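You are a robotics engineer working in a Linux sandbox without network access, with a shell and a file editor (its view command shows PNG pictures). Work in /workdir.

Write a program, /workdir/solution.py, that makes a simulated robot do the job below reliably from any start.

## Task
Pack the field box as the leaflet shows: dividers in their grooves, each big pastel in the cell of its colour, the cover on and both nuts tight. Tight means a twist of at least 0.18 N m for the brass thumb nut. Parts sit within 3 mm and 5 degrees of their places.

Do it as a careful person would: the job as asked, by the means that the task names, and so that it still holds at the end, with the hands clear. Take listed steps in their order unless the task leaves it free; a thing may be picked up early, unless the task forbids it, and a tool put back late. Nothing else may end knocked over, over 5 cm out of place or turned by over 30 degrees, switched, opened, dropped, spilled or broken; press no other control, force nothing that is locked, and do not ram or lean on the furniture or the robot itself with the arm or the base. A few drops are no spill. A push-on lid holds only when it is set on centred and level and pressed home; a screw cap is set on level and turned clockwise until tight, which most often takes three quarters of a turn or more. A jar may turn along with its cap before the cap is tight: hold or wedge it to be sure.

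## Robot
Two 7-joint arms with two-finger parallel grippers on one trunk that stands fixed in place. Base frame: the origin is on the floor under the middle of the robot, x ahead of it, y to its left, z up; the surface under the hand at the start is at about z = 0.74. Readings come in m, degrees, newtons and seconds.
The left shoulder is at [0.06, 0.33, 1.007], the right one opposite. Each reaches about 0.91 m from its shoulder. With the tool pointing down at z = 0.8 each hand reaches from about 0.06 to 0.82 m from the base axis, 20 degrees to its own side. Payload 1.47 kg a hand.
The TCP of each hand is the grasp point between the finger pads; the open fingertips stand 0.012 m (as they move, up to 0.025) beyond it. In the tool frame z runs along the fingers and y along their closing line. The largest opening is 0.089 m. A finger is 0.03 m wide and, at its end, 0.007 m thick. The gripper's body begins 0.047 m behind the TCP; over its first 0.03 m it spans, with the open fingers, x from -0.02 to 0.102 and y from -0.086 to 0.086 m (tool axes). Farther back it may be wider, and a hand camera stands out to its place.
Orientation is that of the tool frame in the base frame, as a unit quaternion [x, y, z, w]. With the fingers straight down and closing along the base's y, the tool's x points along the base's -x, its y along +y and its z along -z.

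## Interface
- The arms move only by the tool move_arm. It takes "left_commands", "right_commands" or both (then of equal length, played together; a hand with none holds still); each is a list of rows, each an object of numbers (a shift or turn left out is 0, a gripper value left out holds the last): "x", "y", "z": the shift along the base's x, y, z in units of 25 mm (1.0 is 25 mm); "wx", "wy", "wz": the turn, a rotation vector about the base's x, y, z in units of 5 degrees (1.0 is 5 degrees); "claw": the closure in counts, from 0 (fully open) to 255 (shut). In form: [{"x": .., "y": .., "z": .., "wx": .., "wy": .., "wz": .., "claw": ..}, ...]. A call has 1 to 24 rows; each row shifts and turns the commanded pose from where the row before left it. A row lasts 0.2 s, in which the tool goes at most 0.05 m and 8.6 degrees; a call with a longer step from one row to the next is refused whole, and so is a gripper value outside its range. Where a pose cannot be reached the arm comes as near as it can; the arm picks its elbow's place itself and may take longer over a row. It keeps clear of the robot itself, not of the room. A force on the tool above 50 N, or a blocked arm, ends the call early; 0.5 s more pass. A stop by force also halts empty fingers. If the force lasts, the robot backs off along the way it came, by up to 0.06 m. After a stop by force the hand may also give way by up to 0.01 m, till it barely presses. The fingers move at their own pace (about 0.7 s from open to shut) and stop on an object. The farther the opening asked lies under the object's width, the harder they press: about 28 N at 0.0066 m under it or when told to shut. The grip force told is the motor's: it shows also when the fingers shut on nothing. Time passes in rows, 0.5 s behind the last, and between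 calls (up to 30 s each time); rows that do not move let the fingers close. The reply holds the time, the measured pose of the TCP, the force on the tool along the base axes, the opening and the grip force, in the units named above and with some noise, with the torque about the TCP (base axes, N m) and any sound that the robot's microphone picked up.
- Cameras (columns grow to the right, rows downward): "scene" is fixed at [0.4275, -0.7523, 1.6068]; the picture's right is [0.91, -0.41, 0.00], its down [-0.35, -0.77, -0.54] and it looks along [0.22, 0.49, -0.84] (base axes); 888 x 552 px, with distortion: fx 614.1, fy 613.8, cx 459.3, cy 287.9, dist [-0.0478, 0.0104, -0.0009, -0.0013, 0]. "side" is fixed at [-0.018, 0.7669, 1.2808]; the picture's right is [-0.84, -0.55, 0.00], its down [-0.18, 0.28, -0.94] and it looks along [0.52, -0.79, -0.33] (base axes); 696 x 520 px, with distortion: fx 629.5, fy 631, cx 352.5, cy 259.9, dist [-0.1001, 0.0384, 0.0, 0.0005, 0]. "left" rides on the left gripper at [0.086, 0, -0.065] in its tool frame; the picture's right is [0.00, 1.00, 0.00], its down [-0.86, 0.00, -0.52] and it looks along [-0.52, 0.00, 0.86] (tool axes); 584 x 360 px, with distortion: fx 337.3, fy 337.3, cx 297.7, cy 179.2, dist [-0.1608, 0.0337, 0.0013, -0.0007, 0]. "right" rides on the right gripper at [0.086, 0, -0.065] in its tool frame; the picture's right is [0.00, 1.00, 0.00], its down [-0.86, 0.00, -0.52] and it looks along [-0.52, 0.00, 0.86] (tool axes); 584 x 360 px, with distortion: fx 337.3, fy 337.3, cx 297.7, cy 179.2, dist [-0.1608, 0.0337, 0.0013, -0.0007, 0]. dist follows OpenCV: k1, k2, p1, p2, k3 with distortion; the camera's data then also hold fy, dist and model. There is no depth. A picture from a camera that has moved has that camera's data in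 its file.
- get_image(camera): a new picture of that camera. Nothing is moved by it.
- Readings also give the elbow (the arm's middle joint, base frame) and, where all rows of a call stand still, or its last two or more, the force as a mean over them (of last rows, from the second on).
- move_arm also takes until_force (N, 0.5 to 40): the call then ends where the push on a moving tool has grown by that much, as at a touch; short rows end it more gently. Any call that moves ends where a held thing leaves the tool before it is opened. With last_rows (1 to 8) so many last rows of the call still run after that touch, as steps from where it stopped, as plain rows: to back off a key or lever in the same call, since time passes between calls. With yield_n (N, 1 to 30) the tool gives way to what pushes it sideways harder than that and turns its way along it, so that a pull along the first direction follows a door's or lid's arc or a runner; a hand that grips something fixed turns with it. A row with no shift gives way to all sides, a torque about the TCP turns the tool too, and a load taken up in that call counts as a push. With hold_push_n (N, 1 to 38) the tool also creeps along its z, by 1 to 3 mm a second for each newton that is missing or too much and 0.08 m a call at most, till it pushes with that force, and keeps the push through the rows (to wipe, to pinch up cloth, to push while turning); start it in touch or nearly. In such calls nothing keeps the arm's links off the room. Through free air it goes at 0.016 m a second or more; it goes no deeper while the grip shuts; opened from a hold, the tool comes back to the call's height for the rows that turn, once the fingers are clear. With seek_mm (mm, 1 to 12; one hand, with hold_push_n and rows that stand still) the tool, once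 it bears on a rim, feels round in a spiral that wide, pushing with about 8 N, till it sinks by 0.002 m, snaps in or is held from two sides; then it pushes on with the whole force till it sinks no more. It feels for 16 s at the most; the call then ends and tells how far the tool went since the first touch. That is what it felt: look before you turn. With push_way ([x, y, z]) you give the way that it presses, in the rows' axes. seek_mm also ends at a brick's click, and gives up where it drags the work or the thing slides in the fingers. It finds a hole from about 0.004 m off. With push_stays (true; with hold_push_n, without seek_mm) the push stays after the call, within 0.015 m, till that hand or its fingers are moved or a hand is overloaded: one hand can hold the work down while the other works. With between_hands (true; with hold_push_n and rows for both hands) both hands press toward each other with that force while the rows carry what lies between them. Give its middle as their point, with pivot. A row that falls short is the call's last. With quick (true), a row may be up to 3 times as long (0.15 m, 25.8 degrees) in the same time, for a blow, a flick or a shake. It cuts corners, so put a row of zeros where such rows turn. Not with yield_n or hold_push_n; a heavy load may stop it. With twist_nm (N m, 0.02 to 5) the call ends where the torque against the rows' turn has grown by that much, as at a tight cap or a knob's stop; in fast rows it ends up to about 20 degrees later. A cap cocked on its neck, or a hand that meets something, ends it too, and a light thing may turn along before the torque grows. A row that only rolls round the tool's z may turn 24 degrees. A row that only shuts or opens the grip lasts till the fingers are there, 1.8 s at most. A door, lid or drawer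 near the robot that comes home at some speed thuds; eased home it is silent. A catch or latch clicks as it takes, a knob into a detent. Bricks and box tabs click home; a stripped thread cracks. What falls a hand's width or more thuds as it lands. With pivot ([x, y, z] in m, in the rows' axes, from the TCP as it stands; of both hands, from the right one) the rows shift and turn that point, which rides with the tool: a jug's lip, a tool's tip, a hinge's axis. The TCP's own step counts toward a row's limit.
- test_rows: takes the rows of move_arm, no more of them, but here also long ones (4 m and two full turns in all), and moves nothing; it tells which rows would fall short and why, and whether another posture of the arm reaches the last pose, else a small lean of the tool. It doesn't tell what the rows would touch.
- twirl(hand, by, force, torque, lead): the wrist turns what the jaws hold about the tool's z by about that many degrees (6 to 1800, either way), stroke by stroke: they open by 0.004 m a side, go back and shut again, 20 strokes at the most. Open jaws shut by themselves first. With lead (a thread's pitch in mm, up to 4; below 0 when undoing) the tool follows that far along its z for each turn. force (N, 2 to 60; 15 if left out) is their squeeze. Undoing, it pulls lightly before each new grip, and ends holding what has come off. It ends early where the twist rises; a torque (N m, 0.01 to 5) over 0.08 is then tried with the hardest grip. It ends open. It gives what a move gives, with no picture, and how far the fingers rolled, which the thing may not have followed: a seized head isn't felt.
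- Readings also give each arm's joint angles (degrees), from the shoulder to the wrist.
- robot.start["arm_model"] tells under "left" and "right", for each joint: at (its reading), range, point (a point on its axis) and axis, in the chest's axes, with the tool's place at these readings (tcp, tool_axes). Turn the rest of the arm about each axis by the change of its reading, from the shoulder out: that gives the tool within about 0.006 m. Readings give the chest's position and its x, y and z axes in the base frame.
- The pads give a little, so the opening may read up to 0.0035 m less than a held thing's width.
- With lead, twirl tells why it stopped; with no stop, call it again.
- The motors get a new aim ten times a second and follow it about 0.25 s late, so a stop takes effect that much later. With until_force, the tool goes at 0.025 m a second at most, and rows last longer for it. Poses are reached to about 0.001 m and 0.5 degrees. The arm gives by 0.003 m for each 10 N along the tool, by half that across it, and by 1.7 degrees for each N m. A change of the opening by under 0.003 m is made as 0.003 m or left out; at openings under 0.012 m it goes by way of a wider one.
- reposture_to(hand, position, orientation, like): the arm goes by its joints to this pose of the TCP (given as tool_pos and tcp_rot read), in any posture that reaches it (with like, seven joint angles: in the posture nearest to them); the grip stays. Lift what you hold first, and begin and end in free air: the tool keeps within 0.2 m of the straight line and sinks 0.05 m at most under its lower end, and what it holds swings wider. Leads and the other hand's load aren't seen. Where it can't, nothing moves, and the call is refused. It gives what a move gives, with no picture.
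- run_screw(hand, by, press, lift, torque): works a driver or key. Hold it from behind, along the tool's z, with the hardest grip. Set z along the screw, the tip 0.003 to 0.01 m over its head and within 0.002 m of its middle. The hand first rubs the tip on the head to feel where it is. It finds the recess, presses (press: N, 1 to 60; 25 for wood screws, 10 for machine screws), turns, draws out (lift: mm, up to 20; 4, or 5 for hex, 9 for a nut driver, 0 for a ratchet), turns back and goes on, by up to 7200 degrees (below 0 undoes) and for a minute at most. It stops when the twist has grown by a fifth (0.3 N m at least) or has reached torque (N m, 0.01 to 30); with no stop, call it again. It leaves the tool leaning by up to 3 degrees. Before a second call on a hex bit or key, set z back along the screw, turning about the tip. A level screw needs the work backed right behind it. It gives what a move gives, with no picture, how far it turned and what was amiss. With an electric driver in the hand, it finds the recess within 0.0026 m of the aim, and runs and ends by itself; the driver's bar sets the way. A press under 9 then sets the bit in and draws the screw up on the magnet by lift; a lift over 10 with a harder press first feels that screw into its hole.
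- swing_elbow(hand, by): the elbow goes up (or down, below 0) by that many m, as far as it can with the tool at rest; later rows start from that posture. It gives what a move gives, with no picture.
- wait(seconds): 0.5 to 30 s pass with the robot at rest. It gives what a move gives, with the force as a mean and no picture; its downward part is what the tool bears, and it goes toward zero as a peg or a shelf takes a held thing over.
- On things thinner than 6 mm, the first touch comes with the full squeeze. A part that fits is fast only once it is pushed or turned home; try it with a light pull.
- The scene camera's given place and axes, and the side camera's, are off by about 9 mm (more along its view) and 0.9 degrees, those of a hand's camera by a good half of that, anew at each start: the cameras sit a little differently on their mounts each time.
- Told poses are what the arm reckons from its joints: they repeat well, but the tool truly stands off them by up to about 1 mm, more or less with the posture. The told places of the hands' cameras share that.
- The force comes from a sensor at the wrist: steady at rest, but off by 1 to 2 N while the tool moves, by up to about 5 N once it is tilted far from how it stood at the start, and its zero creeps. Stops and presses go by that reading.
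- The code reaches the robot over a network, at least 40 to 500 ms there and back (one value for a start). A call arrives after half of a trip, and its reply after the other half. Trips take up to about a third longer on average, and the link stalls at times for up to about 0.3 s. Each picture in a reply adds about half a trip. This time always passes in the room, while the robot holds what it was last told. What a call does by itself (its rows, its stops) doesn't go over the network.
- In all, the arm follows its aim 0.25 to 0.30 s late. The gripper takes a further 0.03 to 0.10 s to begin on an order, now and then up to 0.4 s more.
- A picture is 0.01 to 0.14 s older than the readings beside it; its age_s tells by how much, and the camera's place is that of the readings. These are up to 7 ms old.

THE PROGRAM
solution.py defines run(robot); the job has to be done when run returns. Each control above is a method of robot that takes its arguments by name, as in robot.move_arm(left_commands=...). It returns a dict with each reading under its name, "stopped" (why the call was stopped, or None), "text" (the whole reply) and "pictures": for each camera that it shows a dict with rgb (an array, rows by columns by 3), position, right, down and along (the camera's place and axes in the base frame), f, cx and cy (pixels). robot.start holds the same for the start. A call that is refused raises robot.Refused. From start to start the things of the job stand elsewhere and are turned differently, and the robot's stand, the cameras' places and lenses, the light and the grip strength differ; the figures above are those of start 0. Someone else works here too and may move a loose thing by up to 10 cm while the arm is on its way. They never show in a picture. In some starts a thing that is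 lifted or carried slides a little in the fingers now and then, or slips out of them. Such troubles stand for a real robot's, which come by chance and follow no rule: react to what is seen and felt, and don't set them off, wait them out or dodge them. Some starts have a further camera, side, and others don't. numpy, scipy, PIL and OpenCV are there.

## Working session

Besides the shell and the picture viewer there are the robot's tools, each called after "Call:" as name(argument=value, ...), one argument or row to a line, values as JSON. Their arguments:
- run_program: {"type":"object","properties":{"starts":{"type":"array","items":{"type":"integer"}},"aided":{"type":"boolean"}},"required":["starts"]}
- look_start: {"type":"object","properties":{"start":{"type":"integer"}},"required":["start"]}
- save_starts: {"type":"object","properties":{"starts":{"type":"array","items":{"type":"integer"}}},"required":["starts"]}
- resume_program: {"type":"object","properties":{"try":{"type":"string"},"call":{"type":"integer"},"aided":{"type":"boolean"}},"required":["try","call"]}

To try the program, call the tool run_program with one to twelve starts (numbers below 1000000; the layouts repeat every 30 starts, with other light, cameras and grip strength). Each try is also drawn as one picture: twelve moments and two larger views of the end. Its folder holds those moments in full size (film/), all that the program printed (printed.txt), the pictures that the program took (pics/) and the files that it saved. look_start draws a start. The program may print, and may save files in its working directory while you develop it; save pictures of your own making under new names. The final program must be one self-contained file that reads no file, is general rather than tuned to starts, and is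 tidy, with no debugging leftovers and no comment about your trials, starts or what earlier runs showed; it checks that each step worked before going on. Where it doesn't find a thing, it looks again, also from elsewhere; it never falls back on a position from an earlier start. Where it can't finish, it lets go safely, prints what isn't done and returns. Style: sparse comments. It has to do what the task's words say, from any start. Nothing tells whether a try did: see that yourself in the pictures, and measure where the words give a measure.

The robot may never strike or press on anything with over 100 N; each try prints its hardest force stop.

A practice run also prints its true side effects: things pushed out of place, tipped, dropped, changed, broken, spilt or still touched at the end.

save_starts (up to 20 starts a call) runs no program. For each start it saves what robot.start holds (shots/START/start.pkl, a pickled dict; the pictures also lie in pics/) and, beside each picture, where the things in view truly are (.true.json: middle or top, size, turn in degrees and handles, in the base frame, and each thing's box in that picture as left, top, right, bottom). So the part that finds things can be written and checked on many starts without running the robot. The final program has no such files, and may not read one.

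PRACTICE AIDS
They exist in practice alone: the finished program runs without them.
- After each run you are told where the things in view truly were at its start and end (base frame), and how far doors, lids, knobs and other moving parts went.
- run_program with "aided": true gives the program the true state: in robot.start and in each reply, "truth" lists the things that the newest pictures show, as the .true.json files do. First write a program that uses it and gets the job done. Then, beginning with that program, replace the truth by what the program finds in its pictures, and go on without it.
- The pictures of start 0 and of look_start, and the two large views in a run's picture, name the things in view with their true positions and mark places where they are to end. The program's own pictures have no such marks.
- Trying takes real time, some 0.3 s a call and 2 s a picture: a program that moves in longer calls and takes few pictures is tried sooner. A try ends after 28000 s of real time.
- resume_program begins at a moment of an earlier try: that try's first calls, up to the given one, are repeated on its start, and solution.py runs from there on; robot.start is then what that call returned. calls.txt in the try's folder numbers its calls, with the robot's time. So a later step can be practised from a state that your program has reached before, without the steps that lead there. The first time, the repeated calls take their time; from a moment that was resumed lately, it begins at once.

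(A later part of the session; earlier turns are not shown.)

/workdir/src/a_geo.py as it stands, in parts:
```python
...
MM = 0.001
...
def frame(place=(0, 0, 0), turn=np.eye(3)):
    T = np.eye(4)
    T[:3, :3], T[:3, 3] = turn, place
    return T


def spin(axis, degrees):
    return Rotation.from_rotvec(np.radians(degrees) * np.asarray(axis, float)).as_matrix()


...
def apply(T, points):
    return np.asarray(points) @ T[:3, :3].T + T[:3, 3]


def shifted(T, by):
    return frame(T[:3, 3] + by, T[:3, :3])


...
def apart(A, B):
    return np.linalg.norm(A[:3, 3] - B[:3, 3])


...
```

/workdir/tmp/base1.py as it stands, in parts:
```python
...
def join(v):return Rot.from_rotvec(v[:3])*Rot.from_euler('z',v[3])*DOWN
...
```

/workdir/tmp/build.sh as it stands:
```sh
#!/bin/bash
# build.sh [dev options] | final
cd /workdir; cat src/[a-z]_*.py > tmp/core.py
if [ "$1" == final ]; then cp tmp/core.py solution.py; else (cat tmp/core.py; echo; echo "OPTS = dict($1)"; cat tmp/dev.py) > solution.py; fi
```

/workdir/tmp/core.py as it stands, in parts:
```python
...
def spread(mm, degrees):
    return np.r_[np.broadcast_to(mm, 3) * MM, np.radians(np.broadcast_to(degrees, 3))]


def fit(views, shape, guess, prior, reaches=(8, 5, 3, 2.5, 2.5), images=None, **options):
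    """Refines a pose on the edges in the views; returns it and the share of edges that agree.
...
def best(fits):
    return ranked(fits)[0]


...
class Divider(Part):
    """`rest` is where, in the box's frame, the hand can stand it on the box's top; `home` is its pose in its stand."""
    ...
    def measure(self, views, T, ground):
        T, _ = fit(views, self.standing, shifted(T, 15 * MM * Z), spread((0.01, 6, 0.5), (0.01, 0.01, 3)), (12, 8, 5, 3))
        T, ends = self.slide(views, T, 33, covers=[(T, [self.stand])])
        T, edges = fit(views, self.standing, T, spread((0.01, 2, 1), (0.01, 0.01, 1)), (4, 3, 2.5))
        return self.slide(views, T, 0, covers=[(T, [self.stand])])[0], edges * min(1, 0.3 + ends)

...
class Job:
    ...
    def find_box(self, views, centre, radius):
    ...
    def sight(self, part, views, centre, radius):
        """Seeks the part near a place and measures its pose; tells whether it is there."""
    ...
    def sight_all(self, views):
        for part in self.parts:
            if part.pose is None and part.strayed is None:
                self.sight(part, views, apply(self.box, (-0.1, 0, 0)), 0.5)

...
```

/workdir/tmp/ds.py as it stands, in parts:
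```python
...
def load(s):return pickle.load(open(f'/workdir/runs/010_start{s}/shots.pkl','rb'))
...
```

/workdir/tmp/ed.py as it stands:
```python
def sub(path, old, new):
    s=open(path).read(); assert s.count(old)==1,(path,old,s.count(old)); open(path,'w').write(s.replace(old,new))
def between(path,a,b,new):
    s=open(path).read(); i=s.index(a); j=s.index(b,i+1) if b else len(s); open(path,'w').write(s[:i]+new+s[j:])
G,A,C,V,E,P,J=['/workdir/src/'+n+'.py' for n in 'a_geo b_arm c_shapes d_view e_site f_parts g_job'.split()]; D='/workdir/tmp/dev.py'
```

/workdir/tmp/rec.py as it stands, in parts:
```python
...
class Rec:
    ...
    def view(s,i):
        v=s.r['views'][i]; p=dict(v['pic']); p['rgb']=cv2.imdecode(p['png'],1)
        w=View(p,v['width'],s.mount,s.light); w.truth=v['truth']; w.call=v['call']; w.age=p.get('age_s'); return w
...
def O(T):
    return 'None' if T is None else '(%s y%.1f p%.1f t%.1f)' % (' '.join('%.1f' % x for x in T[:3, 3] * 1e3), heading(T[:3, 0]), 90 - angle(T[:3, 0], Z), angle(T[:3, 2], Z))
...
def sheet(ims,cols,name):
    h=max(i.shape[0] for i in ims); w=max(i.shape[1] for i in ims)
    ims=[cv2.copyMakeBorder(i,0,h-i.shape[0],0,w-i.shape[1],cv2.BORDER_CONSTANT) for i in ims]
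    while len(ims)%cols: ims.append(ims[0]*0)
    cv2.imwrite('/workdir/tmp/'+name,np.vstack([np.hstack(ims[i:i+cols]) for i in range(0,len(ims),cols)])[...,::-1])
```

```bash
cd /workdir && cat >> tmp/rec.py <<'EOF'
class Fake:
    start=pickle.load(open('/workdir/shots/0/start.pkl','rb')); Refused=KeyError
def job_of(R,state=None,box=None):
    j=Job(Fake()); j.mount,j.light,j.box=R.mount,R.light,R.box if box is None else box
    for p,q in zip(j.parts,state or []): p.__dict__.update(q)
    return j
def things(views):
    out={}
    for v in views:
        t=v.truth or []
        for x in t: out[(x['name'],tuple(np.round(x['centre'],2)))]=x
    return list(out.values())
def err(p,T,th):
    tr=[t for t in th if p.name in t['name'] and 'yaw' in t]
    if T is None or not tr: return None
    c=T[:3,3]+T[:3,2]*(-.0125 if 'div' in p.name else .0105 if 'cover' in p.name else 0)
    t=min(tr,key=lambda t:np.linalg.norm(t['centre']-c)); return (c-t['centre'])*1e3,t
EOF
cat > tmp/t1.py <<'EOF'
from rec import *
import time,glob
for run in sys.argv[1:]:
    R=Rec(run); j=job_of(R); V=[R.view(i) for i in range(3)]; t0=time.time()
    box=j.find_box(V,np.array([.63,-.25,.784]),.4); b2=j.find_box([R.view(3)],box[:3,3],.06)
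    j.sight_all(V); th=things(V)
    E=[err(p,p.pose,th) for p in j.parts]
    print(run,'box %.1f %.1f'%(apart(box,R.box)*1e3,apart(b2,R.box)*1e3),' '.join('%s:%s'%(p.name[:3],'--' if e is None else '%.0f'%np.linalg.norm(e[0])) for p,e in zip(j.parts,E)),'%.0fs'%(time.time()-t0))
EOF
cd tmp; export OMP_NUM_THREADS=1; (python t1.py 011_start0 011_start1 011_start10 011_start19 & python t1.py 011_start23 011_start5 012_start2; wait)
```

```text
011_start23 box 0.4 0.3 cov:2 gre:2 tea:2 blu:2 pur:1 yel:1 ora:7 red:2 bro:2 lon:2 sho:1 sho:2 sho:-- nut:2 nut:2 35s
011_start5 box 0.2 0.2 cov:2 gre:1 tea:2 blu:2 pur:2 yel:2 ora:2 red:2 bro:2 lon:2 sho:2 sho:1 sho:2 nut:1 nut:3 35s
012_start2 box 0.3 1.0 cov:2 gre:1 tea:2 blu:1 pur:1 yel:2 ora:2 red:1 bro:1 lon:1 sho:1 sho:1 sho:0 nut:6 nut:0 35s
011_start0 box 23.9 0.2 cov:1 gre:1 tea:1 blu:1 pur:1 yel:2 ora:3 red:2 bro:1 lon:0 sho:1 sho:1 sho:-- nut:9 nut:0 36s
011_start1 box 0.4 0.3 cov:0 gre:5 tea:1 blu:1 pur:1 yel:1 ora:2 red:1 bro:1 lon:0 sho:1 sho:1 sho:1 nut:4 nut:0 38s
011_start10 box 0.4 0.1 cov:2 gre:5 tea:1 blu:1 pur:2 yel:1 ora:2 red:2 bro:1 lon:1 sho:1 sho:1 sho:-- nut:5 nut:1 34s
011_start19 box 0.4 0.2 cov:1 gre:1 tea:0 blu:1 pur:1 yel:1 ora:1 red:1 bro:1 lon:0 sho:0 sho:1 sho:0 nut:2 nut:9 34s
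```

```bash
cd /workdir && cat > tmp/t2.py <<'EOF'
from rec import *
ims=[]
for run in sys.argv[1:]:
    R=Rec(run); j=job_of(R); V=[R.view(i) for i in range(3)]
    for p in j.parts[:1]+j.parts[9:12]: j.sight(p,V,apply(j.box,(-.1,0,0)),.5)
    old=Divider.measure
    def m(s,v,T,g):
        r=old(s,v,T,g); print('  ',O(T),O(r[0]),'%.2f'%r[1]); return r
    Divider.measure=m; print([t['centre'] for t in things(V) if 'short' in t['name']],[O(p.pose) for p in j.shorts]); p=j.shorts[2]; j.sight(p,V,apply(j.box,(-.1,0,0)),.5); Divider.measure=old
    ims+=[v.rgb.astype(np.uint8) for v in V]
sheet(ims,3,'a.png')
EOF
cd tmp; python t2.py 011_start0 011_start10
```

```text
[[0.613, 0.06, 0.763], [0.555, 0.06, 0.763], [0.568, -0.46, 0.763]] ['(612.9 60.6 775.7 y90.1 p-0.0 t0.0)', '(568.3 -459.6 775.7 y90.0 p-0.0 t0.0)', 'None']
   (556.5 50.2 760.9 y92.0 p0.0 t0.0) (557.3 61.8 776.1 y92.3 p0.0 t0.0) 0.46
   (556.5 70.5 760.9 y88.0 p0.0 t0.0) (557.4 61.8 776.0 y87.7 p0.0 t0.0) 0.47
   (556.5 50.2 760.9 y88.0 p0.0 t0.0) (559.4 83.1 775.6 y89.9 p0.0 t0.0) 0.39
   (556.5 70.5 760.9 y88.0 p0.0 t0.0) (557.4 61.8 776.0 y87.7 p0.0 t0.0) 0.47
[[0.563, 0.01, 0.763], [0.505, 0.01, 0.763], [0.518, -0.51, 0.763]] ['(518.8 -509.9 775.5 y90.1 p0.0 t0.0)', '(562.7 11.1 775.6 y90.0 p0.0 t0.0)', 'None']
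   (506.9 0.8 760.7 y92.0 p0.0 t0.0) (508.7 15.4 775.4 y90.2 p-0.0 t0.0) 0.42
   (506.9 21.0 760.7 y92.0 p0.0 t0.0) (508.8 15.6 775.5 y90.4 p-0.0 t0.0) 0.42
   (506.9 37.9 760.7 y92.0 p0.0 t0.0) (508.8 15.6 775.5 y90.4 p-0.0 t0.0) 0.42
```

View /workdir/tmp/a.png

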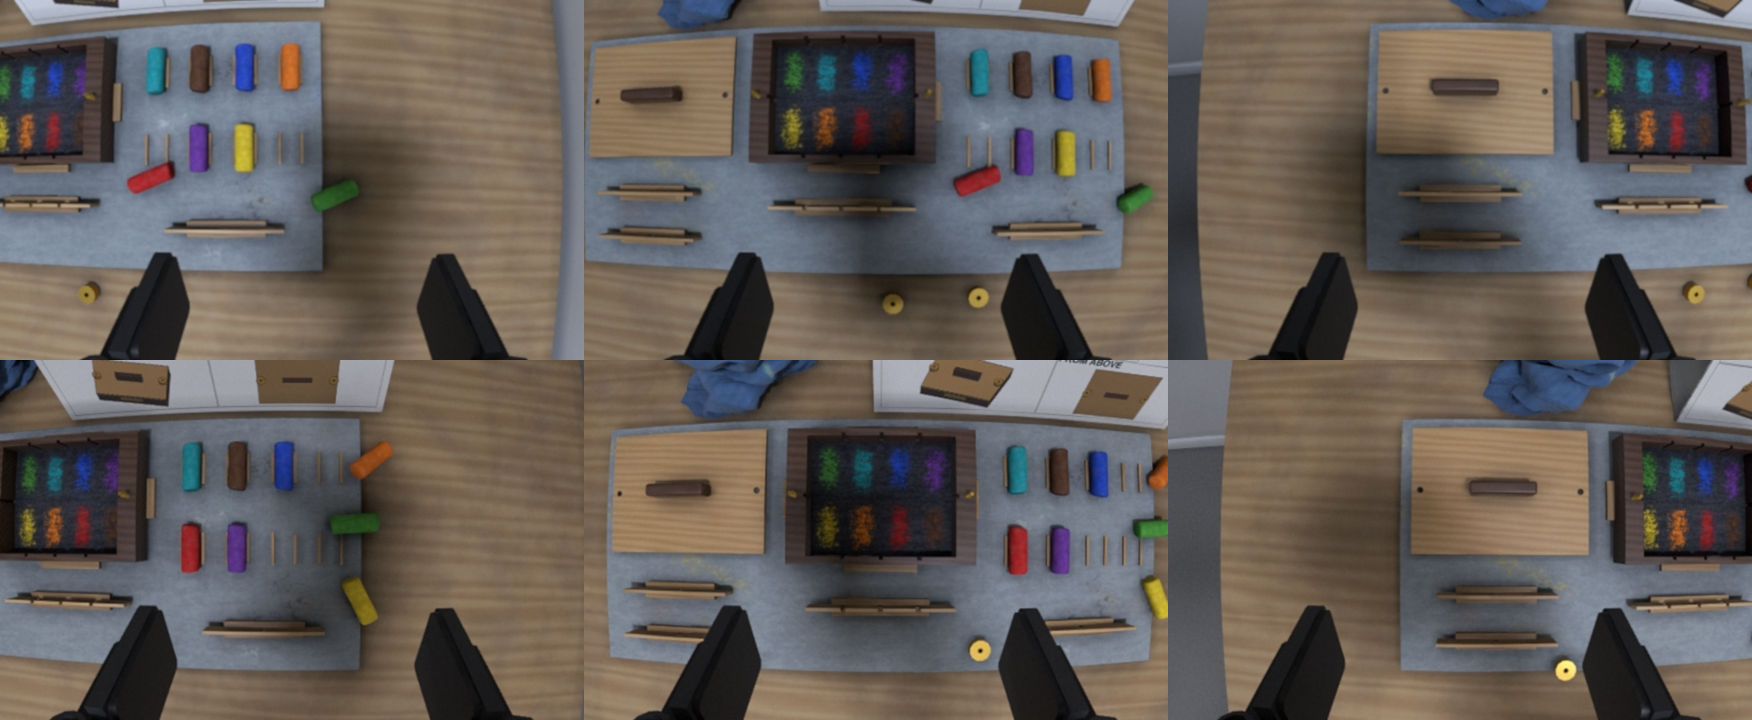

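```bash
cd /workdir && cat > tmp/e1.py <<'EOF'
from ed import *
sub(P, '''        T, _ = fit(views, self.standing, shifted(T, 15 * MM * Z), spread((0.01, 6, 0.5), (0.01, 0.01, 3)), (12, 8, 5, 3))
''', '''        guesses = [T @ frame((0, y * MM, 15 * MM), spin(Z, yaw)) for y in (0, -3, 3, -6, 6) for yaw in (0, -2, 2)]
        T, _ = best(fit(views, self.standing, guess, spread((0.01, 3, 0.5), (0.01, 0.01, 2)), (5, 3, 2.5)) for guess in guesses)
''')
EOF
cd tmp; python e1.py; export OMP_NUM_THREADS=1; (python t1.py 011_start0 011_start1 011_start10 & sleep 1; python t1.py 011_start23 011_start5 011_start19; wait); cd ..; bash tmp/build.sh "only=['Divider'],drop=dict(Divider=1),limit=900"
```

```text
011_start23 box 0.4 0.3 cov:2 gre:2 tea:2 blu:2 pur:1 yel:1 ora:7 red:2 bro:2 lon:2 sho:1 sho:2 sho:1 nut:2 nut:2 38s
011_start5 box 0.2 0.2 cov:2 gre:1 tea:2 blu:2 pur:2 yel:2 ora:2 red:2 bro:2 lon:2 sho:2 sho:2 sho:1 nut:1 nut:3 37s
011_start19 box 0.4 0.2 cov:1 gre:1 tea:0 blu:1 pur:1 yel:1 ora:1 red:1 bro:1 lon:0 sho:0 sho:0 sho:1 nut:2 nut:9 37s
011_start0 box 23.9 0.2 cov:1 gre:1 tea:1 blu:1 pur:1 yel:2 ora:3 red:2 bro:1 lon:0 sho:1 sho:1 sho:0 nut:9 nut:0 39s
011_start1 box 0.4 0.3 cov:0 gre:5 tea:1 blu:1 pur:1 yel:1 ora:2 red:1 bro:1 lon:0 sho:1 sho:1 sho:1 nut:4 nut:0 39s
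011_start10 box 0.4 0.1 cov:2 gre:5 tea:1 blu:1 pur:2 yel:1 ora:2 red:2 bro:1 lon:1 sho:1 sho:1 sho:1 nut:5 nut:1 35s
```

Call:
run_program(
  starts=[1,7],
  aided=true,
)

```text
start 1: the program ran to its end; ended at 743 s after 198 calls; force stops 0; side effects: none; picture: runs/019_start1/film.png
truly, at the start (base frame, m): long divider middle [0.598, -0.2, 0.763], turned -90.0 degrees; short divider middle [0.613, 0.06, 0.763], turned -90.0 degrees; short divider middle [0.555, 0.06, 0.763], turned -90.0 degrees; short divider middle [0.568, -0.46, 0.763], turned -90.0 degrees; big yellow pastel middle [0.519, -0.53, 0.761], turned -41.0 degrees; big orange pastel middle [0.768, -0.541, 0.761], turned 0.0 degrees; big red pastel middle [0.668, -0.37, 0.761], turned 0.0 degrees; big brown pastel middle [0.768, -0.427, 0.761], turned 0.0 degrees; big green pastel middle [0.524, -0.412, 0.761], turned 75.0 degrees; big teal pastel middle [0.768, -0.37, 0.761], turned 0.0 degrees; big blue pastel middle [0.768, -0.484, 0.761], turned 0.0 degrees; big purple pastel middle [0.626, -0.432, 0.761], turned 69.0 degrees; field box cover middle [0.741, 0.055, 0.767], turned -90.0 degrees; brass thumb nut middle [0.482, -0.227, 0.747], turned 104.0 degrees; brass thumb nut middle [0.498, -0.055, 0.747], turned 49.0 degrees
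truly, at the end (base frame, m): long divider middle [0.59, -0.196, 0.761], turned -106.0 degrees; short divider middle [0.613, 0.06, 0.763], turned -90.0 degrees; short divider middle [0.555, 0.06, 0.763], turned -90.0 degrees; short divider middle [0.568, -0.46, 0.763], turned -90.0 degrees; big yellow pastel middle [0.519, -0.53, 0.761], turned -41.0 degrees; big orange pastel middle [0.768, -0.541, 0.761], turned 0.0 degrees; big red pastel middle [0.668, -0.37, 0.761], turned 0.0 degrees; big brown pastel middle [0.768, -0.427, 0.761], turned 0.0 degrees; big green pastel middle [0.524, -0.412, 0.761], turned 75.0 degrees; big teal pastel middle [0.768, -0.37, 0.761], turned 0.0 degrees; big blue pastel middle [0.768, -0.484, 0.761], turned 0.0 degrees; big purple pastel middle [0.626, -0.432, 0.761], turned 69.0 degrees; field box cover middle [0.741, 0.055, 0.767], turned -90.0 degrees; brass thumb nut middle [0.482, -0.227, 0.747], turned 104.0 degrees; brass thumb nut middle [0.498, -0.055, 0.747], turned 49.0 degrees; packing board middle [0.673, -0.2, 0.749], turned -90.0 degrees
long divider: it slipped out of the fingers
long divider: the fingers have no room round it
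long divider: it is not in sight
long divider: it is not in sight
long divider: it has moved
long divider: it is not in sight
long divider: it is not in sight
.py", line 1439, in pack
    self.advance(part, put)
    ~~~~~~~~~~~~^^^^^^^^^^^
  File "solution.py", line 1591, in advance
    if time.time() - T0 > OPTS.get('limit', 4000): raise SystemError('limit')
                                                   ^^^^^^^^^^^^^^^^^^^^^^^^^^
SystemError: limit

start 7: the program ran to its end; ended at 784 s after 316 calls; force stops 0; side effects: none; picture: runs/019_start7/film.png
truly, at the start (base frame, m): long divider middle [0.548, -0.25, 0.763], turned -90.0 degrees; short divider middle [0.563, 0.01, 0.763], turned -90.0 degrees; short divider middle [0.505, 0.01, 0.763], turned -90.0 degrees; short divider middle [0.518, -0.51, 0.763], turned -90.0 degrees; big yellow pastel middle [0.577, -0.525, 0.761], turned 156.0 degrees; big orange pastel middle [0.718, -0.591, 0.761], turned 0.0 degrees; big red pastel middle [0.579, -0.411, 0.761], turned -71.0 degrees; big brown pastel middle [0.718, -0.477, 0.761], turned 0.0 degrees; big green pastel middle [0.739, -0.67, 0.75], turned 14.0 degrees; big teal pastel middle [0.718, -0.42, 0.761], turned 0.0 degrees; big blue pastel middle [0.471, -0.566, 0.761], turned -38.0 degrees; big purple pastel middle [0.618, -0.477, 0.761], turned 0.0 degrees; field box cover middle [0.699, 0.003, 0.767], turned 86.0 degrees; brass thumb nut middle [0.481, -0.169, 0.758], turned -171.0 degrees; brass thumb nut middle [0.412, -0.239, 0.747], turned -62.0 degrees; packing board middle [0.623, -0.25, 0.749], turned -90.0 degrees
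truly, at the end (base frame, m): long divider middle [0.681, -0.25, 0.771], turned 90.0 degrees; short divider middle [0.626, -0.19, 0.797], turned 180.0 degrees; short divider middle [0.505, 0.01, 0.763], turned -90.0 degrees; short divider middle [0.612, -0.246, 0.787], turned -4.0 degrees; big yellow pastel middle [0.577, -0.525, 0.761], turned 156.0 degrees; big orange pastel middle [0.718, -0.591, 0.761], turned 0.0 degrees; big red pastel middle [0.579, -0.411, 0.761], turned -71.0 degrees; big brown pastel middle [0.718, -0.477, 0.761], turned 0.0 degrees; big green pastel middle [0.739, -0.67, 0.75], turned 14.0 degrees; big teal pastel middle [0.718, -0.42, 0.761], turned 0.0 degrees; big blue pastel middle [0.471, -0.566, 0.761], turned -38.0 degrees; big purple pastel middle [0.618, -0.477, 0.761], turned 0.0 degrees; field box cover middle [0.699, 0.003, 0.767], turned 86.0 degrees; brass thumb nut middle [0.481, -0.169, 0.758], turned -171.0 degrees; brass thumb nut middle [0.412, -0.239, 0.747], turned -62.0 degrees; walnut field box middle [0.681, -0.25, 0.777], turned -90.0 degrees
long divider: it slipped out of the fingers
long divider: the fingers did not close on it
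short divider: it slipped out of the fingers
short divider: the fingers have no room round it
short divider: the fingers have no room round it
short divider: the fingers have no room round it
short divider: the fingers have no room round it
short divider: the fingers have no room round it
short divider: it slipped out of the fingers
short divider: it is not in sight
.py", line 1439, in pack
    self.advance(part, put)
    ~~~~~~~~~~~~^^^^^^^^^^^
  File "solution.py", line 1591, in advance
    if time.time() - T0 > OPTS.get('limit', 4000): raise SystemError('limit')
                                                   ^^^^^^^^^^^^^^^^^^^^^^^^^^
SystemError: limit
```

```bash
cd /workdir; cut -c1-190 runs/019_start1/log.txt | head -60; echo; cut -c1-190 runs/019_start7/log.txt | head -100
```

```text
    1 l move [350.4 399.7 999.6|0.0 0.1 180.0] e [ 0.4 -0.3 -0.4] [0. 0. 0.] F [0.0, -0.1, -0.1] w 88.7  [  32  -45  -35  141  -24   78 -169]
      3 reposture_to None t=8 [0.5802, -0.2503, 0.9805] [ 12  10  -3 101   0  67   8] []
all; missing []
box (731.0 -199.7 784.3 y0.0 p-0.0 t0.0) mount [3.2 0.2 2.9|-0.1 -0.1 0.5] (array([144.41525, 141.73148, 140.8805 ], dtype=float32), np.float32(1.112205)) ['green', 'teal', 'blue', 'purple',
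== long divider call 21 t=42 real=67
  located long divider (598.1 -199.8 775.3 y90.1 p-0.0 t0.0)  ERR(0.1 0.2 -0.2 y0.1 tilt0)
  chose 0.00 [598.1 -177.8 786.3|-0.0 0.0 90.1] rel [22.0 0.0 11.0|0.0 0.0 0.0] (0.004, 0.02, True, 0.0) [-53  20  66 124  -9  45 -71]
    32 r grip 0.0 -> 4.0 F [-0.1, 0.0, 0.1] z 786.9
  ** forced drop of long divider row 2 of 5
  !! move: it slipped out of the fingers
== long divider call 37 t=100 real=109
   sight long divider strayed 3 views to 14 r 0.17 (655.4 -208.5 741.4 y89.9 p0.3 t173.6)  ERR(64.0 -12.6 -7.2 y15.9 tilt90) cpu 22
   sight long divider strayed 2 views to 16 r 0.03 (660.8 -242.0 763.3 y89.9 p0.3 t179.7)  ERR(70.8 -46.1 14.8 y15.9 tilt90) cpu 11
   sight long divider strayed 2 views to 18 r 0.03 (660.3 -199.3 762.0 y89.1 p2.0 t178.0)  ERR(70.2 -3.7 13.5 y15.1 tilt90) cpu 10
   sight long divider strayed 2 views to 20 r 0.03 (659.7 -199.0 760.5 y88.8 p2.6 t177.4)  ERR(69.6 -3.5 12.0 y14.8 tilt90) cpu 11
  located long divider (659.7 -199.0 760.5 y88.8 p2.6 t177.4)  ERR(69.6 -3.5 12.0 y14.8 tilt90)
  !! choose: the fingers have no room round it
== long divider call 56 t=180 real=208
      58 reposture_to None t=184 [0.5796, -0.2501, 0.98] [  8  10   0 102   0  67   9] []
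   sight long divider strayed 2 views to 22 r 0.03 (661.1 -154.2 763.7 y90.1 p-0.1 t179.8)  ERR(71.1 41.8 15.2 y16.1 tilt90) cpu 11
   sight long divider strayed 2 views to 24 r 0.03 (647.8 -178.7 765.5 y88.6 p-5.0 t106.8)  ERR(69.8 17.4 8.1 y14.6 tilt90) cpu 12
   sight long divider strayed 2 views to 26 r 0.03 (663.5 -220.2 786.3 y86.7 p8.2 t23.8)  ERR(68.9 -22.2 13.8 y12.7 tilt90) cpu 11
   sight long divider strayed 2 views to 28 r 0.03 (667.3 -221.6 760.6 y90.2 p-0.4 t146.3)  ERR(70.3 -25.6 10.0 y16.2 tilt90) cpu 12
   sight long divider strayed 2 views to 30 r 0.03 (660.4 -198.7 762.3 y88.9 p2.3 t177.7)  ERR(70.4 -3.2 13.8 y14.9 tilt90) cpu 12
   sight long divider strayed 2 views to 32 r 0.03 (669.1 -158.5 762.6 y90.2 p-0.2 t116.6)  ERR(67.9 37.5 7.2 y16.2 tilt90) cpu 11
   sight long divider strayed 2 views to 34 r 0.03 (647.7 -176.9 767.4 y88.5 p-5.6 t105.1)  ERR(69.8 19.2 9.6 y14.5 tilt90) cpu 11
  !! locate: it is not in sight
== long divider call 87 t=298 real=352
   sight long divider strayed 2 views to 36 r 0.03 (660.9 -244.5 765.9 y90.8 p-2.6 t34.9)  ERR(63.8 -49.1 -5.4 y16.8 tilt90) cpu 12
   sight long divider strayed 2 views to 38 r 0.03 (646.7 -220.4 774.3 y90.2 p-0.4 t62.2)  ERR(67.8 -24.4 7.5 y16.2 tilt90) cpu 12
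   sight long divider strayed 2 views to 40 r 0.03 (659.2 -177.1 759.7 y90.0 p0.4 t23.1)  ERR(64.3 19.0 -12.8 y16.0 tilt90) cpu 12
   sight long divider strayed 2 views to 42 r 0.03 (659.9 -241.8 786.5 y89.1 p2.2 t2.2)  ERR(69.9 -45.3 13.0 y15.1 tilt90) cpu 11
   sight long divider strayed 2 views to 44 r 0.03 (668.1 -183.9 761.0 y90.2 p-0.5 t130.7)  ERR(68.6 12.1 8.1 y16.2 tilt90) cpu 13
   sight long divider strayed 2 views to 46 r 0.03 (670.7 -203.3 767.2 y89.9 p-0.4 t106.7)  ERR(68.8 -7.2 9.8 y15.9 tilt90) cpu 12
   sight long divider strayed 2 views to 48 r 0.03 (648.3 -169.8 766.2 y88.5 p-6.2 t104.8)  ERR(70.4 26.2 8.4 y14.5 tilt90) cpu 12
  !! locate: it is not in sight
== long divider call 116 t=414 real=505
   sight long divider strayed 2 views to 50 r 0.03 (668.1 -142.1 762.0 y89.3 p1.6 t135.3)  ERR(69.3 53.8 9.9 y15.3 tilt90) cpu 13
   sight long divider strayed 2 views to 52 r 0.03 (663.8 -178.2 752.1 y88.9 p1.3 t136.7)  ERR(65.2 17.8 0.2 y14.9 tilt90) cpu 13
   sight long divider strayed 2 views to 54 r 0.03 (660.5 -198.3 762.5 y88.9 p2.2 t177.8)  ERR(70.5 -2.7 14.0 y14.9 tilt90) cpu 12
   sight long divider strayed 2 views to 56 r 0.03 (657.8 -160.9 776.6 y88.6 p-3.7 t8.5)  ERR(66.1 34.3 3.2 y14.6 tilt90) cpu 11
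   sight long divider strayed 2 views to 58 r 0.03 (649.5 -177.7 778.3 y88.5 p3.4 t46.6)  ERR(68.6 18.6 8.7 y14.5 tilt90) cpu 12
  located long divider (649.5 -177.7 778.3 y88.5 p3.4 t46.6)  ERR(68.6 18.6 8.7 y14.5 tilt90)
  chose 7.00 [664.8 -167.1 794.8|3.7 13.4 88.9] rel [12.0 -21.8 0.1|60.0 0.0 0.0] (0.025, 0.04, False, 0.003) [ -9  21  24 109   4  47 -77]
  !! take: it has moved
== long divider call 140 t=503 real=620
   sight long divider strayed 2 views to 61 r 0.03 (671.7 -183.4 772.2 y89.5 p-2.0 t72.8)  ERR(69.7 12.6 7.5 y15.5 tilt90) cpu 12
   sight long divider strayed 2 views to 63 r 0.03 (658.1 -158.1 747.6 y86.4 p-6.0 t173.9)  ERR(68.5 39.2 -1.0 y12.4 tilt90) cpu 12
   sight long divider strayed 2 views to 65 r 0.03 (647.3 -187.5 766.7 y88.3 p-5.7 t107.6)  ERR(69.3 8.5 9.5 y14.3 tilt90) cpu 12
   sight long divider strayed 2 views to 67 r 0.03 (660.5 -241.4 763.0 y89.8 p0.6 t179.4)  ERR(70.5 -45.5 14.5 y15.8 tilt90) cpu 12
   sight long divider strayed 2 views to 69 r 0.03 (668.3 -186.2 763.7 y90.1 p-0.2 t137.1)  ERR(69.8 9.9 11.8 y16.1 tilt90) cpu 12
   sight long divider strayed 2 views to 71 r 0.03 (648.1 -166.8 767.1 y88.2 p-7.1 t105.0)  ERR(70.2 29.3 9.3 y14.2 tilt90) cpu 12
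   sight long divider strayed 2 views to 73 r 0.03 (672.2 -177.6 772.2 y89.2 p1.9 t89.8)  ERR(69.7 18.6 11.2 y15.2 tilt90) cpu 12
  !! locate: it is not in sight
== long divider call 169 t=621 real=776
   sight long divider strayed 2 views to 75 r 0.03 (657.1 -201.1 738.6 y89.8 p-0.7 t166.6)  ERR(64.2 -5.0 -10.3 y15.8 tilt90) cpu 13
   sight long divider strayed 2 views to 77 r 0.03 (659.6 -199.2 760.3 y88.9 p2.5 t177.5)  ERR(69.5 -3.7 11.8 y14.9 tilt90) cpu 12
   sight long divider strayed 2 views to 79 r 0.03 (661.4 -241.7 763.9 y90.1 p-0.1 t179.9)  ERR(71.4 -45.7 15.4 y16.1 tilt90) cpu 12
   sight long divider strayed 2 views to 81 r 0.03 (652.5 -197.1 722.8 y90.1 p0.2 t165.2)  ERR(59.3 -1.2 -26.1 y16.1 tilt90) cpu 13
   sight long divider strayed 2 views to 83 r 0.03 (660.1 -188.1 761.9 y90.0 p0.2 t27.8)  ERR(64.3 7.9 -10.2 y16.0 tilt90) cpu 13

    1 l move [349.1 399.8 1000.7|0.1 0.0 180.1] e [-0.9 -0.2  0.7] [-0.   0.1  0. ] F [0.3, -0.1, 0.2] w 88.7  [  32  -45  -35  141  -24   79 -168]
      3 reposture_to None t=8 [0.5806, -0.2499, 0.9793] [  6  10   2 102   0  67   8] []
all; missing []
box (680.5 -249.4 783.8 y0.0 p-0.0 t0.0) mount [-2.0 1.9 10.6|-0.0 0.2 -0.2] (array([107.97984 , 112.90262 , 121.076096], dtype=float32), np.float32(1.1621327)) ['green', 'teal', 'blue', 'pu
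== long divider call 21 t=39 real=63
  located long divider (547.4 -249.5 774.7 y90.0 p-0.0 t0.0)  ERR(-0.6 0.5 -0.8 y0.0 tilt0)
  chose 0.00 [547.4 -227.5 785.7|-0.0 0.0 90.0] rel [22.0 0.0 11.0|0.0 0.0 0.0] (0.004, 0.02, True, 0.0) [-47  -1  52 136  18  45 -98]
    32 r grip 0.0 -> 4.0 F [0.1, 0.3, 0.4] z 786.1
  ** forced drop of long divider row 2 of 5
  !! move: it slipped out of the fingers
== long divider call 37 t=94 real=101
   sight long divider strayed 3 views to 14 r 0.17 (571.8 -256.3 757.3 y72.4 p-3.5 t101.1)  ERR(-0.8 0.6 -1.3 y0.4 tilt101) cpu 23
   sight long divider strayed 2 views to 16 r 0.03 (571.7 -256.1 757.8 y72.3 p-3.3 t108.0)  ERR(-0.6 0.7 0.6 y0.3 tilt101) cpu 12
  located long divider (571.7 -256.1 757.8 y72.3 p-3.3 t108.0)  ERR(-0.6 0.7 0.6 y0.3 tilt101)
  chose 4.00 [564.6 -264.7 786.2|2.5 18.1 -108.2] rel [12.0 -25.1 -12.5|90.0 0.0 0.0] (0.025, 0.04, False, 0.003) [-72  18  80 135 -11  36 -56]
    53 r grip 0.0 -> 0.0 F [2.2, 0.0, 3.5] z 786.1
    54 r grip 40.0 -> 40.0 F [0.3, 0.5, 0.5] z 784.7
  !! take: the fingers did not close on it
== long divider call 55 t=158 real=174
   sight long divider strayed 2 views to 19 r 0.03 (560.9 -253.2 760.8 y71.4 p0.0 t87.9)  ERR(-0.9 -0.2 -0.6 y0.4 tilt90) cpu 8
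  located long divider (560.9 -253.2 760.8 y71.4 p0.0 t87.9)  ERR(-0.9 -0.2 -0.6 y0.4 tilt90)
  chose 4.00 [552.1 -237.6 785.5|-0.6 -2.0 71.4] rel [12.0 25.1 -12.5|-90.0 -0.0 0.0] (0.025, 0.04, False, 0.003) [-75  27  83 134 -25  39 -46]
    65 r grip 0.0 -> 24.8 F [-1.0, 0.0, 4.3] z 784.7
      67 reposture_to None t=187 [0.5496, 0.1175, 0.9273] [-71 104  83 121 -19  39   4] []
    68 l grip 40.0 -> 40.9 F [0.2, -0.1, -0.2] z 927.1
    71 l feel [549.7 46.9 927.3|-90.3 0.6 -0.3] e [-0.3  0.1 -0.2] [-0.3  0.1 -0.4] F [0.2, 0.0, -0.3] w 40.9  
    72 l grip 0.0 -> 4.0 F [0.2, -0.2, -0.3] z 927.3
    73 r grip 40.0 -> 40.0 F [-0.1, 0.8, 0.4] z 950.7
    75 l move [550.2 47.0 927.4|-90.0 0.2 90.0] e [ 0.2  0.2 -0.1] [-0.   0.1 -0.1] F [0.0, -0.1, -0.3] w 4.0  [-58  84  80 121  19  30  67]
    79 r grip 0.0 -> 4.0 F [-0.5, 0.9, 0.5] z 950.8
    80 l grip 30.0 -> 30.1 F [0.3, 0.0, -0.3] z 927.0
    81 l move [550.7 117.4 927.4|-90.0 0.2 90.0] e [0.2 0.5 0.4] [0.  0.1 0.1] F [0.2, -0.1, -0.4] w 30.1  [-67  81  78 121  19  40  67]
      82 reposture_to None t=219 [0.35, 0.3998, 1.0001] [ 16 -39 -24 142 -15  75   1] []
    85 r feel [606.8 -248.5 822.4|-4.1 -0.6 -90.0] e [ 1.   0.3 20.7] [-0.4 -0.2 -0.1] F [-0.1, 0.9, 0.6] w 4.0 TOUCH 
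   squared [-0.0 -0.0 -2.7|0.0 0.1 -0.0]
   held [0.2 0.1 -0.0|0.0 -0.0 -0.2] 0.95  ERR(-0.6 1.0 -1.2 y-0.2 tilt1)
    100 steered [ 0.9 -0.1  0.3 -0.1] 824.5
    115 steered [-0.2  0.4  0.2  0.4] 825.1
    120 r feel [680.7 -269.7 796.2|-4.1 0.0 -90.2] e [0.3 0.5 3.5] [-0.1  0.1 -0.2] F [0.4, 0.9, 1.0] w 4.0 TOUCH 
    121 r grip 14.0 -> 14.0 F [0.2, 0.7, 0.7] z 796.0
  in place long divider True [0.1 0.0 -0.6|0.5 0.0 -0.2] 0.88  OFF(0.1 -0.7 -13.1 y0) ERR(-0.3 0.7 -0.0 y-0.2 tilt0)
== short divider call 127 t=273 real=304
      129 reposture_to None t=277 [0.5803, -0.2501, 0.9805] [  8  10   0 102   0  67   9] []
  located short divider (562.4 10.4 775.4 y90.0 p0.0 t0.0)  ERR(-0.6 0.4 -0.1 y0.0 tilt0)
  chose 0.00 [562.4 32.4 786.3|0.0 0.0 90.0] rel [22.0 0.0 11.0|0.0 0.0 0.0] (0.004, 0.02, True, 0.0) [ 10  17  25 115   3  41 -58]
    139 r grip 0.0 -> 4.0 F [0.2, 0.9, 0.6] z 786.4
    144 r feel [644.7 -190.2 819.5|0.2 -0.3 -0.1] e [ 0.7  0.2 17.4] [0. 0. 0.] F [0.2, 0.8, 1.0] w 4.0 TOUCH 
   squared [0.0 0.0 0.7|-0.0 0.2 -0.0]
  ** forced drop of short divider row 1 of 4
  !! move: it slipped out of the fingers
== short divider call 147 t=305 real=334
   sight short divider strayed 3 views to 29 r 0.17 (756.4 -261.4 760.0 y96.9 p-3.1 t56.0)  OFF(-55.0 16.0 12.5 y0) ERR(140.7 -70.5 -44.0 y6.9 tilt1) cpu 13
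   sight short divider strayed 2 views to 31 r 0.03 (752.8 -280.6 783.5 y90.0 p0.3 t0.8)  OFF(-55.0 16.0 12.5 y0) ERR(126.6 -90.5 -26.0 y0.0 tilt1) cpu 10
   sight short divider strayed 2 views to 33 r 0.03 (759.8 -249.4 768.0 y88.8 p9.5 t11.7)  OFF(-55.0 16.0 12.5 y0) ERR(132.3 -57.3 -41.3 y-1.2 tilt1) cpu 4
   sight short divider strayed 2 views to 35 r 0.03 (752.2 -202.9 759.3 y90.6 p0.9 t48.0)  OFF(-55.0 16.0 12.5 y0) ERR(135.5 -12.7 -46.0 y0.6 tilt1) cpu 5
   sight short divider strayed 2 views to 37 r 0.03 (761.2 -241.0 776.8 y90.0 p-0.6 t7.4)  OFF(-55.0 16.0 12.5 y0) ERR(133.5 -51.1 -32.6 y0.0 tilt1) cpu 4
   sight short divider strayed 2 views to 39 r 0.03 (755.9 -278.1 740.0 y88.8 p7.8 t167.9)  OFF(-55.0 16.0 12.5 y0) ERR(131.9 -89.8 -44.8 y-1.2 tilt1) cpu 6
   sight short divider strayed 2 views to 41 r 0.03 (756.1 -285.5 741.4 y88.4 p9.4 t166.2)  OFF(-55.0 16.0 12.5 y0) ERR(132.2 -97.6 -43.5 y-1.6 tilt1) cpu 6
  located short divider (756.1 -285.5 741.4 y88.4 p9.4 t166.2)  OFF(-55.0 16.0 12.5 y0) ERR(132.2 -97.6 -43.5 y-1.6 tilt1)
  !! choose: the fingers have no room round it
== short divider call 178 t=384 real=433
   sight short divider strayed 2 views to 43 r 0.03 (764.4 -232.0 736.0 y88.5 p8.2 t165.8)  OFF(-55.0 16.0 12.5 y0) ERR(135.8 -43.7 -48.8 y-1.5 tilt1) cpu 7
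   sight short divider strayed 2 views to 45 r 0.03 (771.8 -277.6 745.7 y90.4 p-0.8 t129.1)  OFF(-55.0 16.0 12.5 y0) ERR(136.1 -87.6 -43.5 y0.4 tilt1) cpu 7
   sight short divider strayed 2 views to 47 r 0.03 (771.3 -243.1 744.7 y90.0 p-0.7 t129.0)  OFF(-55.0 16.0 12.5 y0) ERR(135.6 -53.0 -44.4 y0.0 tilt1) cpu 8
   sight short divider strayed 2 views to 49 r 0.03 (770.7 -277.5 744.4 y90.4 p-2.1 t138.8)  OFF(-55.0 16.0 12.5 y0) ERR(136.5 -87.2 -43.2 y0.4 tilt1) cpu 9
   sight short divider strayed 2 views to 51 r 0.03 (771.7 -224.1 746.6 y90.2 p-0.1 t125.9)  OFF(-55.0 16.0 12.5 y0) ERR(135.6 -34.1 -43.1 y0.2 tilt1) cpu 8
   sight short divider strayed 2 views to 53 r 0.03 (775.0 -211.1 764.6 y90.3 p0.1 t76.8)  OFF(-55.0 16.0 12.5 y0) ERR(136.8 -21.1 -35.3 y0.3 tilt1) cpu 10
   sight short divider strayed 2 views to 55 r 0.03 (760.2 -218.3 765.6 y89.8 p-0.2 t10.3)  OFF(-55.0 16.0 12.5 y0) ERR(131.9 -28.3 -43.7 y-0.2 tilt1) cpu 7
  located short divider (760.2 -218.3 765.6 y89.8 p-0.2 t10.3)  OFF(-55.0 16.0 12.5 y0) ERR(131.9 -28.3 -43.7 y-0.2 tilt1)
  !! choose: the fingers have no room round it
== short divider call 207 t=467 real=545
   sight short divider strayed 2 views to 57 r 0.03 (760.8 -246.3 769.9 y88.9 p6.1 t11.3)  OFF(-55.0 16.0 12.5 y0) ERR(132.7 -55.0 -39.4 y-1.1 tilt1) cpu 5
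   sight short divider strayed 2 views to 59 r 0.03 (761.0 -201.1 769.6 y89.0 p4.6 t10.7)  OFF(-55.0 16.0 12.5 y0) ERR(133.0 -10.1 -39.7 y-1.0 tilt1) cpu 6
   sight short divider strayed 2 views to 61 r 0.03 (760.2 -170.8 765.9 y89.9 p-0.6 t9.8)  OFF(-55.0 16.0 12.5 y0) ERR(132.1 19.1 -43.4 y-0.1 tilt1) cpu 9
   sight short divider strayed 2 views to 63 r 0.03 (774.4 -183.5 762.3 y90.7 p1.2 t94.5)  OFF(-55.0 16.0 12.5 y0) ERR(135.9 6.4 -33.7 y0.7 tilt1) cpu 11
  located short divider (774.4 -183.5 762.3 y90.7 p1.2 t94.5)  OFF(-55.0 16.0 12.5 y0) ERR(135.9 6.4 -33.7 y0.7 tilt1)
  !! choose: the fingers have no room round it
== short divider call 224 t=513 real=606
   sight short divider strayed 2 views to 65 r 0.03 (771.7 -206.1 746.8 y91.0 p3.9 t126.2)  OFF(-55.0 16.0 12.5 y0) ERR(135.6 -16.8 -42.9 y1.0 tilt1) cpu 10
   sight short divider strayed 2 views to 67 r 0.03 (773.8 -270.5 767.9 y90.2 p0.4 t61.1)  OFF(-55.0 16.0 12.5 y0) ERR(136.8 -80.5 -35.2 y0.2 tilt1) cpu 10
   sight short divider strayed 2 views to 69 r 0.03 (755.9 -236.9 742.2 y89.2 p4.3 t169.4)  OFF(-55.0 16.0 12.5 y0) ERR(132.0 -47.8 -42.5 y-0.8 tilt1) cpu 8
   sight short divider strayed 2 views to 71 r 0.03 (761.0 -289.8 771.2 y91.2 p-5.5 t11.3)  OFF(-55.0 16.0 12.5 y0) ERR(132.9 -101.0 -38.0 y1.2 tilt1) cpu 5
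   sight short divider strayed 2 views to 73 r 0.03 (766.4 -255.4 731.3 y88.3 p13.7 t157.3)  OFF(-55.0 16.0 12.5 y0) ERR(136.4 -68.1 -54.2 y-1.7 tilt1) cpu 7
   sight short divider strayed 2 views to 75 r 0.03 (770.6 -277.3 741.1 y90.4 p-0.6 t138.5)  OFF(-55.0 16.0 12.5 y0) ERR(136.3 -87.3 -46.6 y0.4 tilt1) cpu 9
   sight short divider strayed 2 views to 77 r 0.03 (771.9 -277.0 747.1 y90.1 p-0.3 t125.2)  OFF(-55.0 16.0 12.5 y0) ERR(135.7 -87.0 -42.7 y0.1 tilt1) cpu 8
  located short divider (771.9 -277.0 747.1 y90.1 p-0.3 t125.2)  OFF(-55.0 16.0 12.5 y0) ERR(135.7 -87.0 -42.7 y0.1 tilt1)
  !! choose: the fingers have no room round it
== short divider call 253 t=596 real=718
   sight short divider strayed 2 views to 79 r 0.03 (770.1 -252.9 739.5 y90.5 p-3.2 t139.1)  OFF(-55.0 16.0 12.5 y0) ERR(136.0 -62.4 -48.1 y0.5 tilt1) cpu 11
   sight short divider strayed 2 views to 81 r 0.03 (771.0 -277.6 744.0 y90.5 p-2.7 t134.7)  OFF(-55.0 16.0 12.5 y0) ERR(136.1 -87.2 -44.2 y0.5 tilt1) cpu 8
   sight short divider strayed 2 views to 83 r 0.03 (771.0 -276.6 742.4 y90.1 p-0.3 t130.3)  OFF(-55.0 16.0 12.5 y0) ERR(135.4 -86.6 -46.5 y0.1 tilt1) cpu 11
  located short divider (771.0 -276.6 742.4 y90.1 p-0.3 t130.3)  OFF(-55.0 16.0 12.5 y0) ERR(135.4 -86.6 -46.5 y0.1 tilt1)
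  !! choose: the fingers have no room round it
== short divider call 266 t=636 real=774
  located short divider (517.8 -509.5 775.1 y90.0 p0.0 t0.0)  ERR(-0.2 0.5 -0.4 y0.0 tilt0)
  chose 0.00 [517.8 -531.5 786.1|0.0 -0.0 -90.0] rel [22.0 0.0 11.0|0.0 0.0 0.0] (0.004, 0.02, True, 0.0) [-14  20   0 108 -15  49  86]
    276 r grip 0.0 -> 4.0 F [1.1, 1.7, 0.3] z 786.0
  ** forced drop of short divider row 11 of 13
  !! move: it slipped out of the fingers
== short divider call 281 t=662 real=800
```

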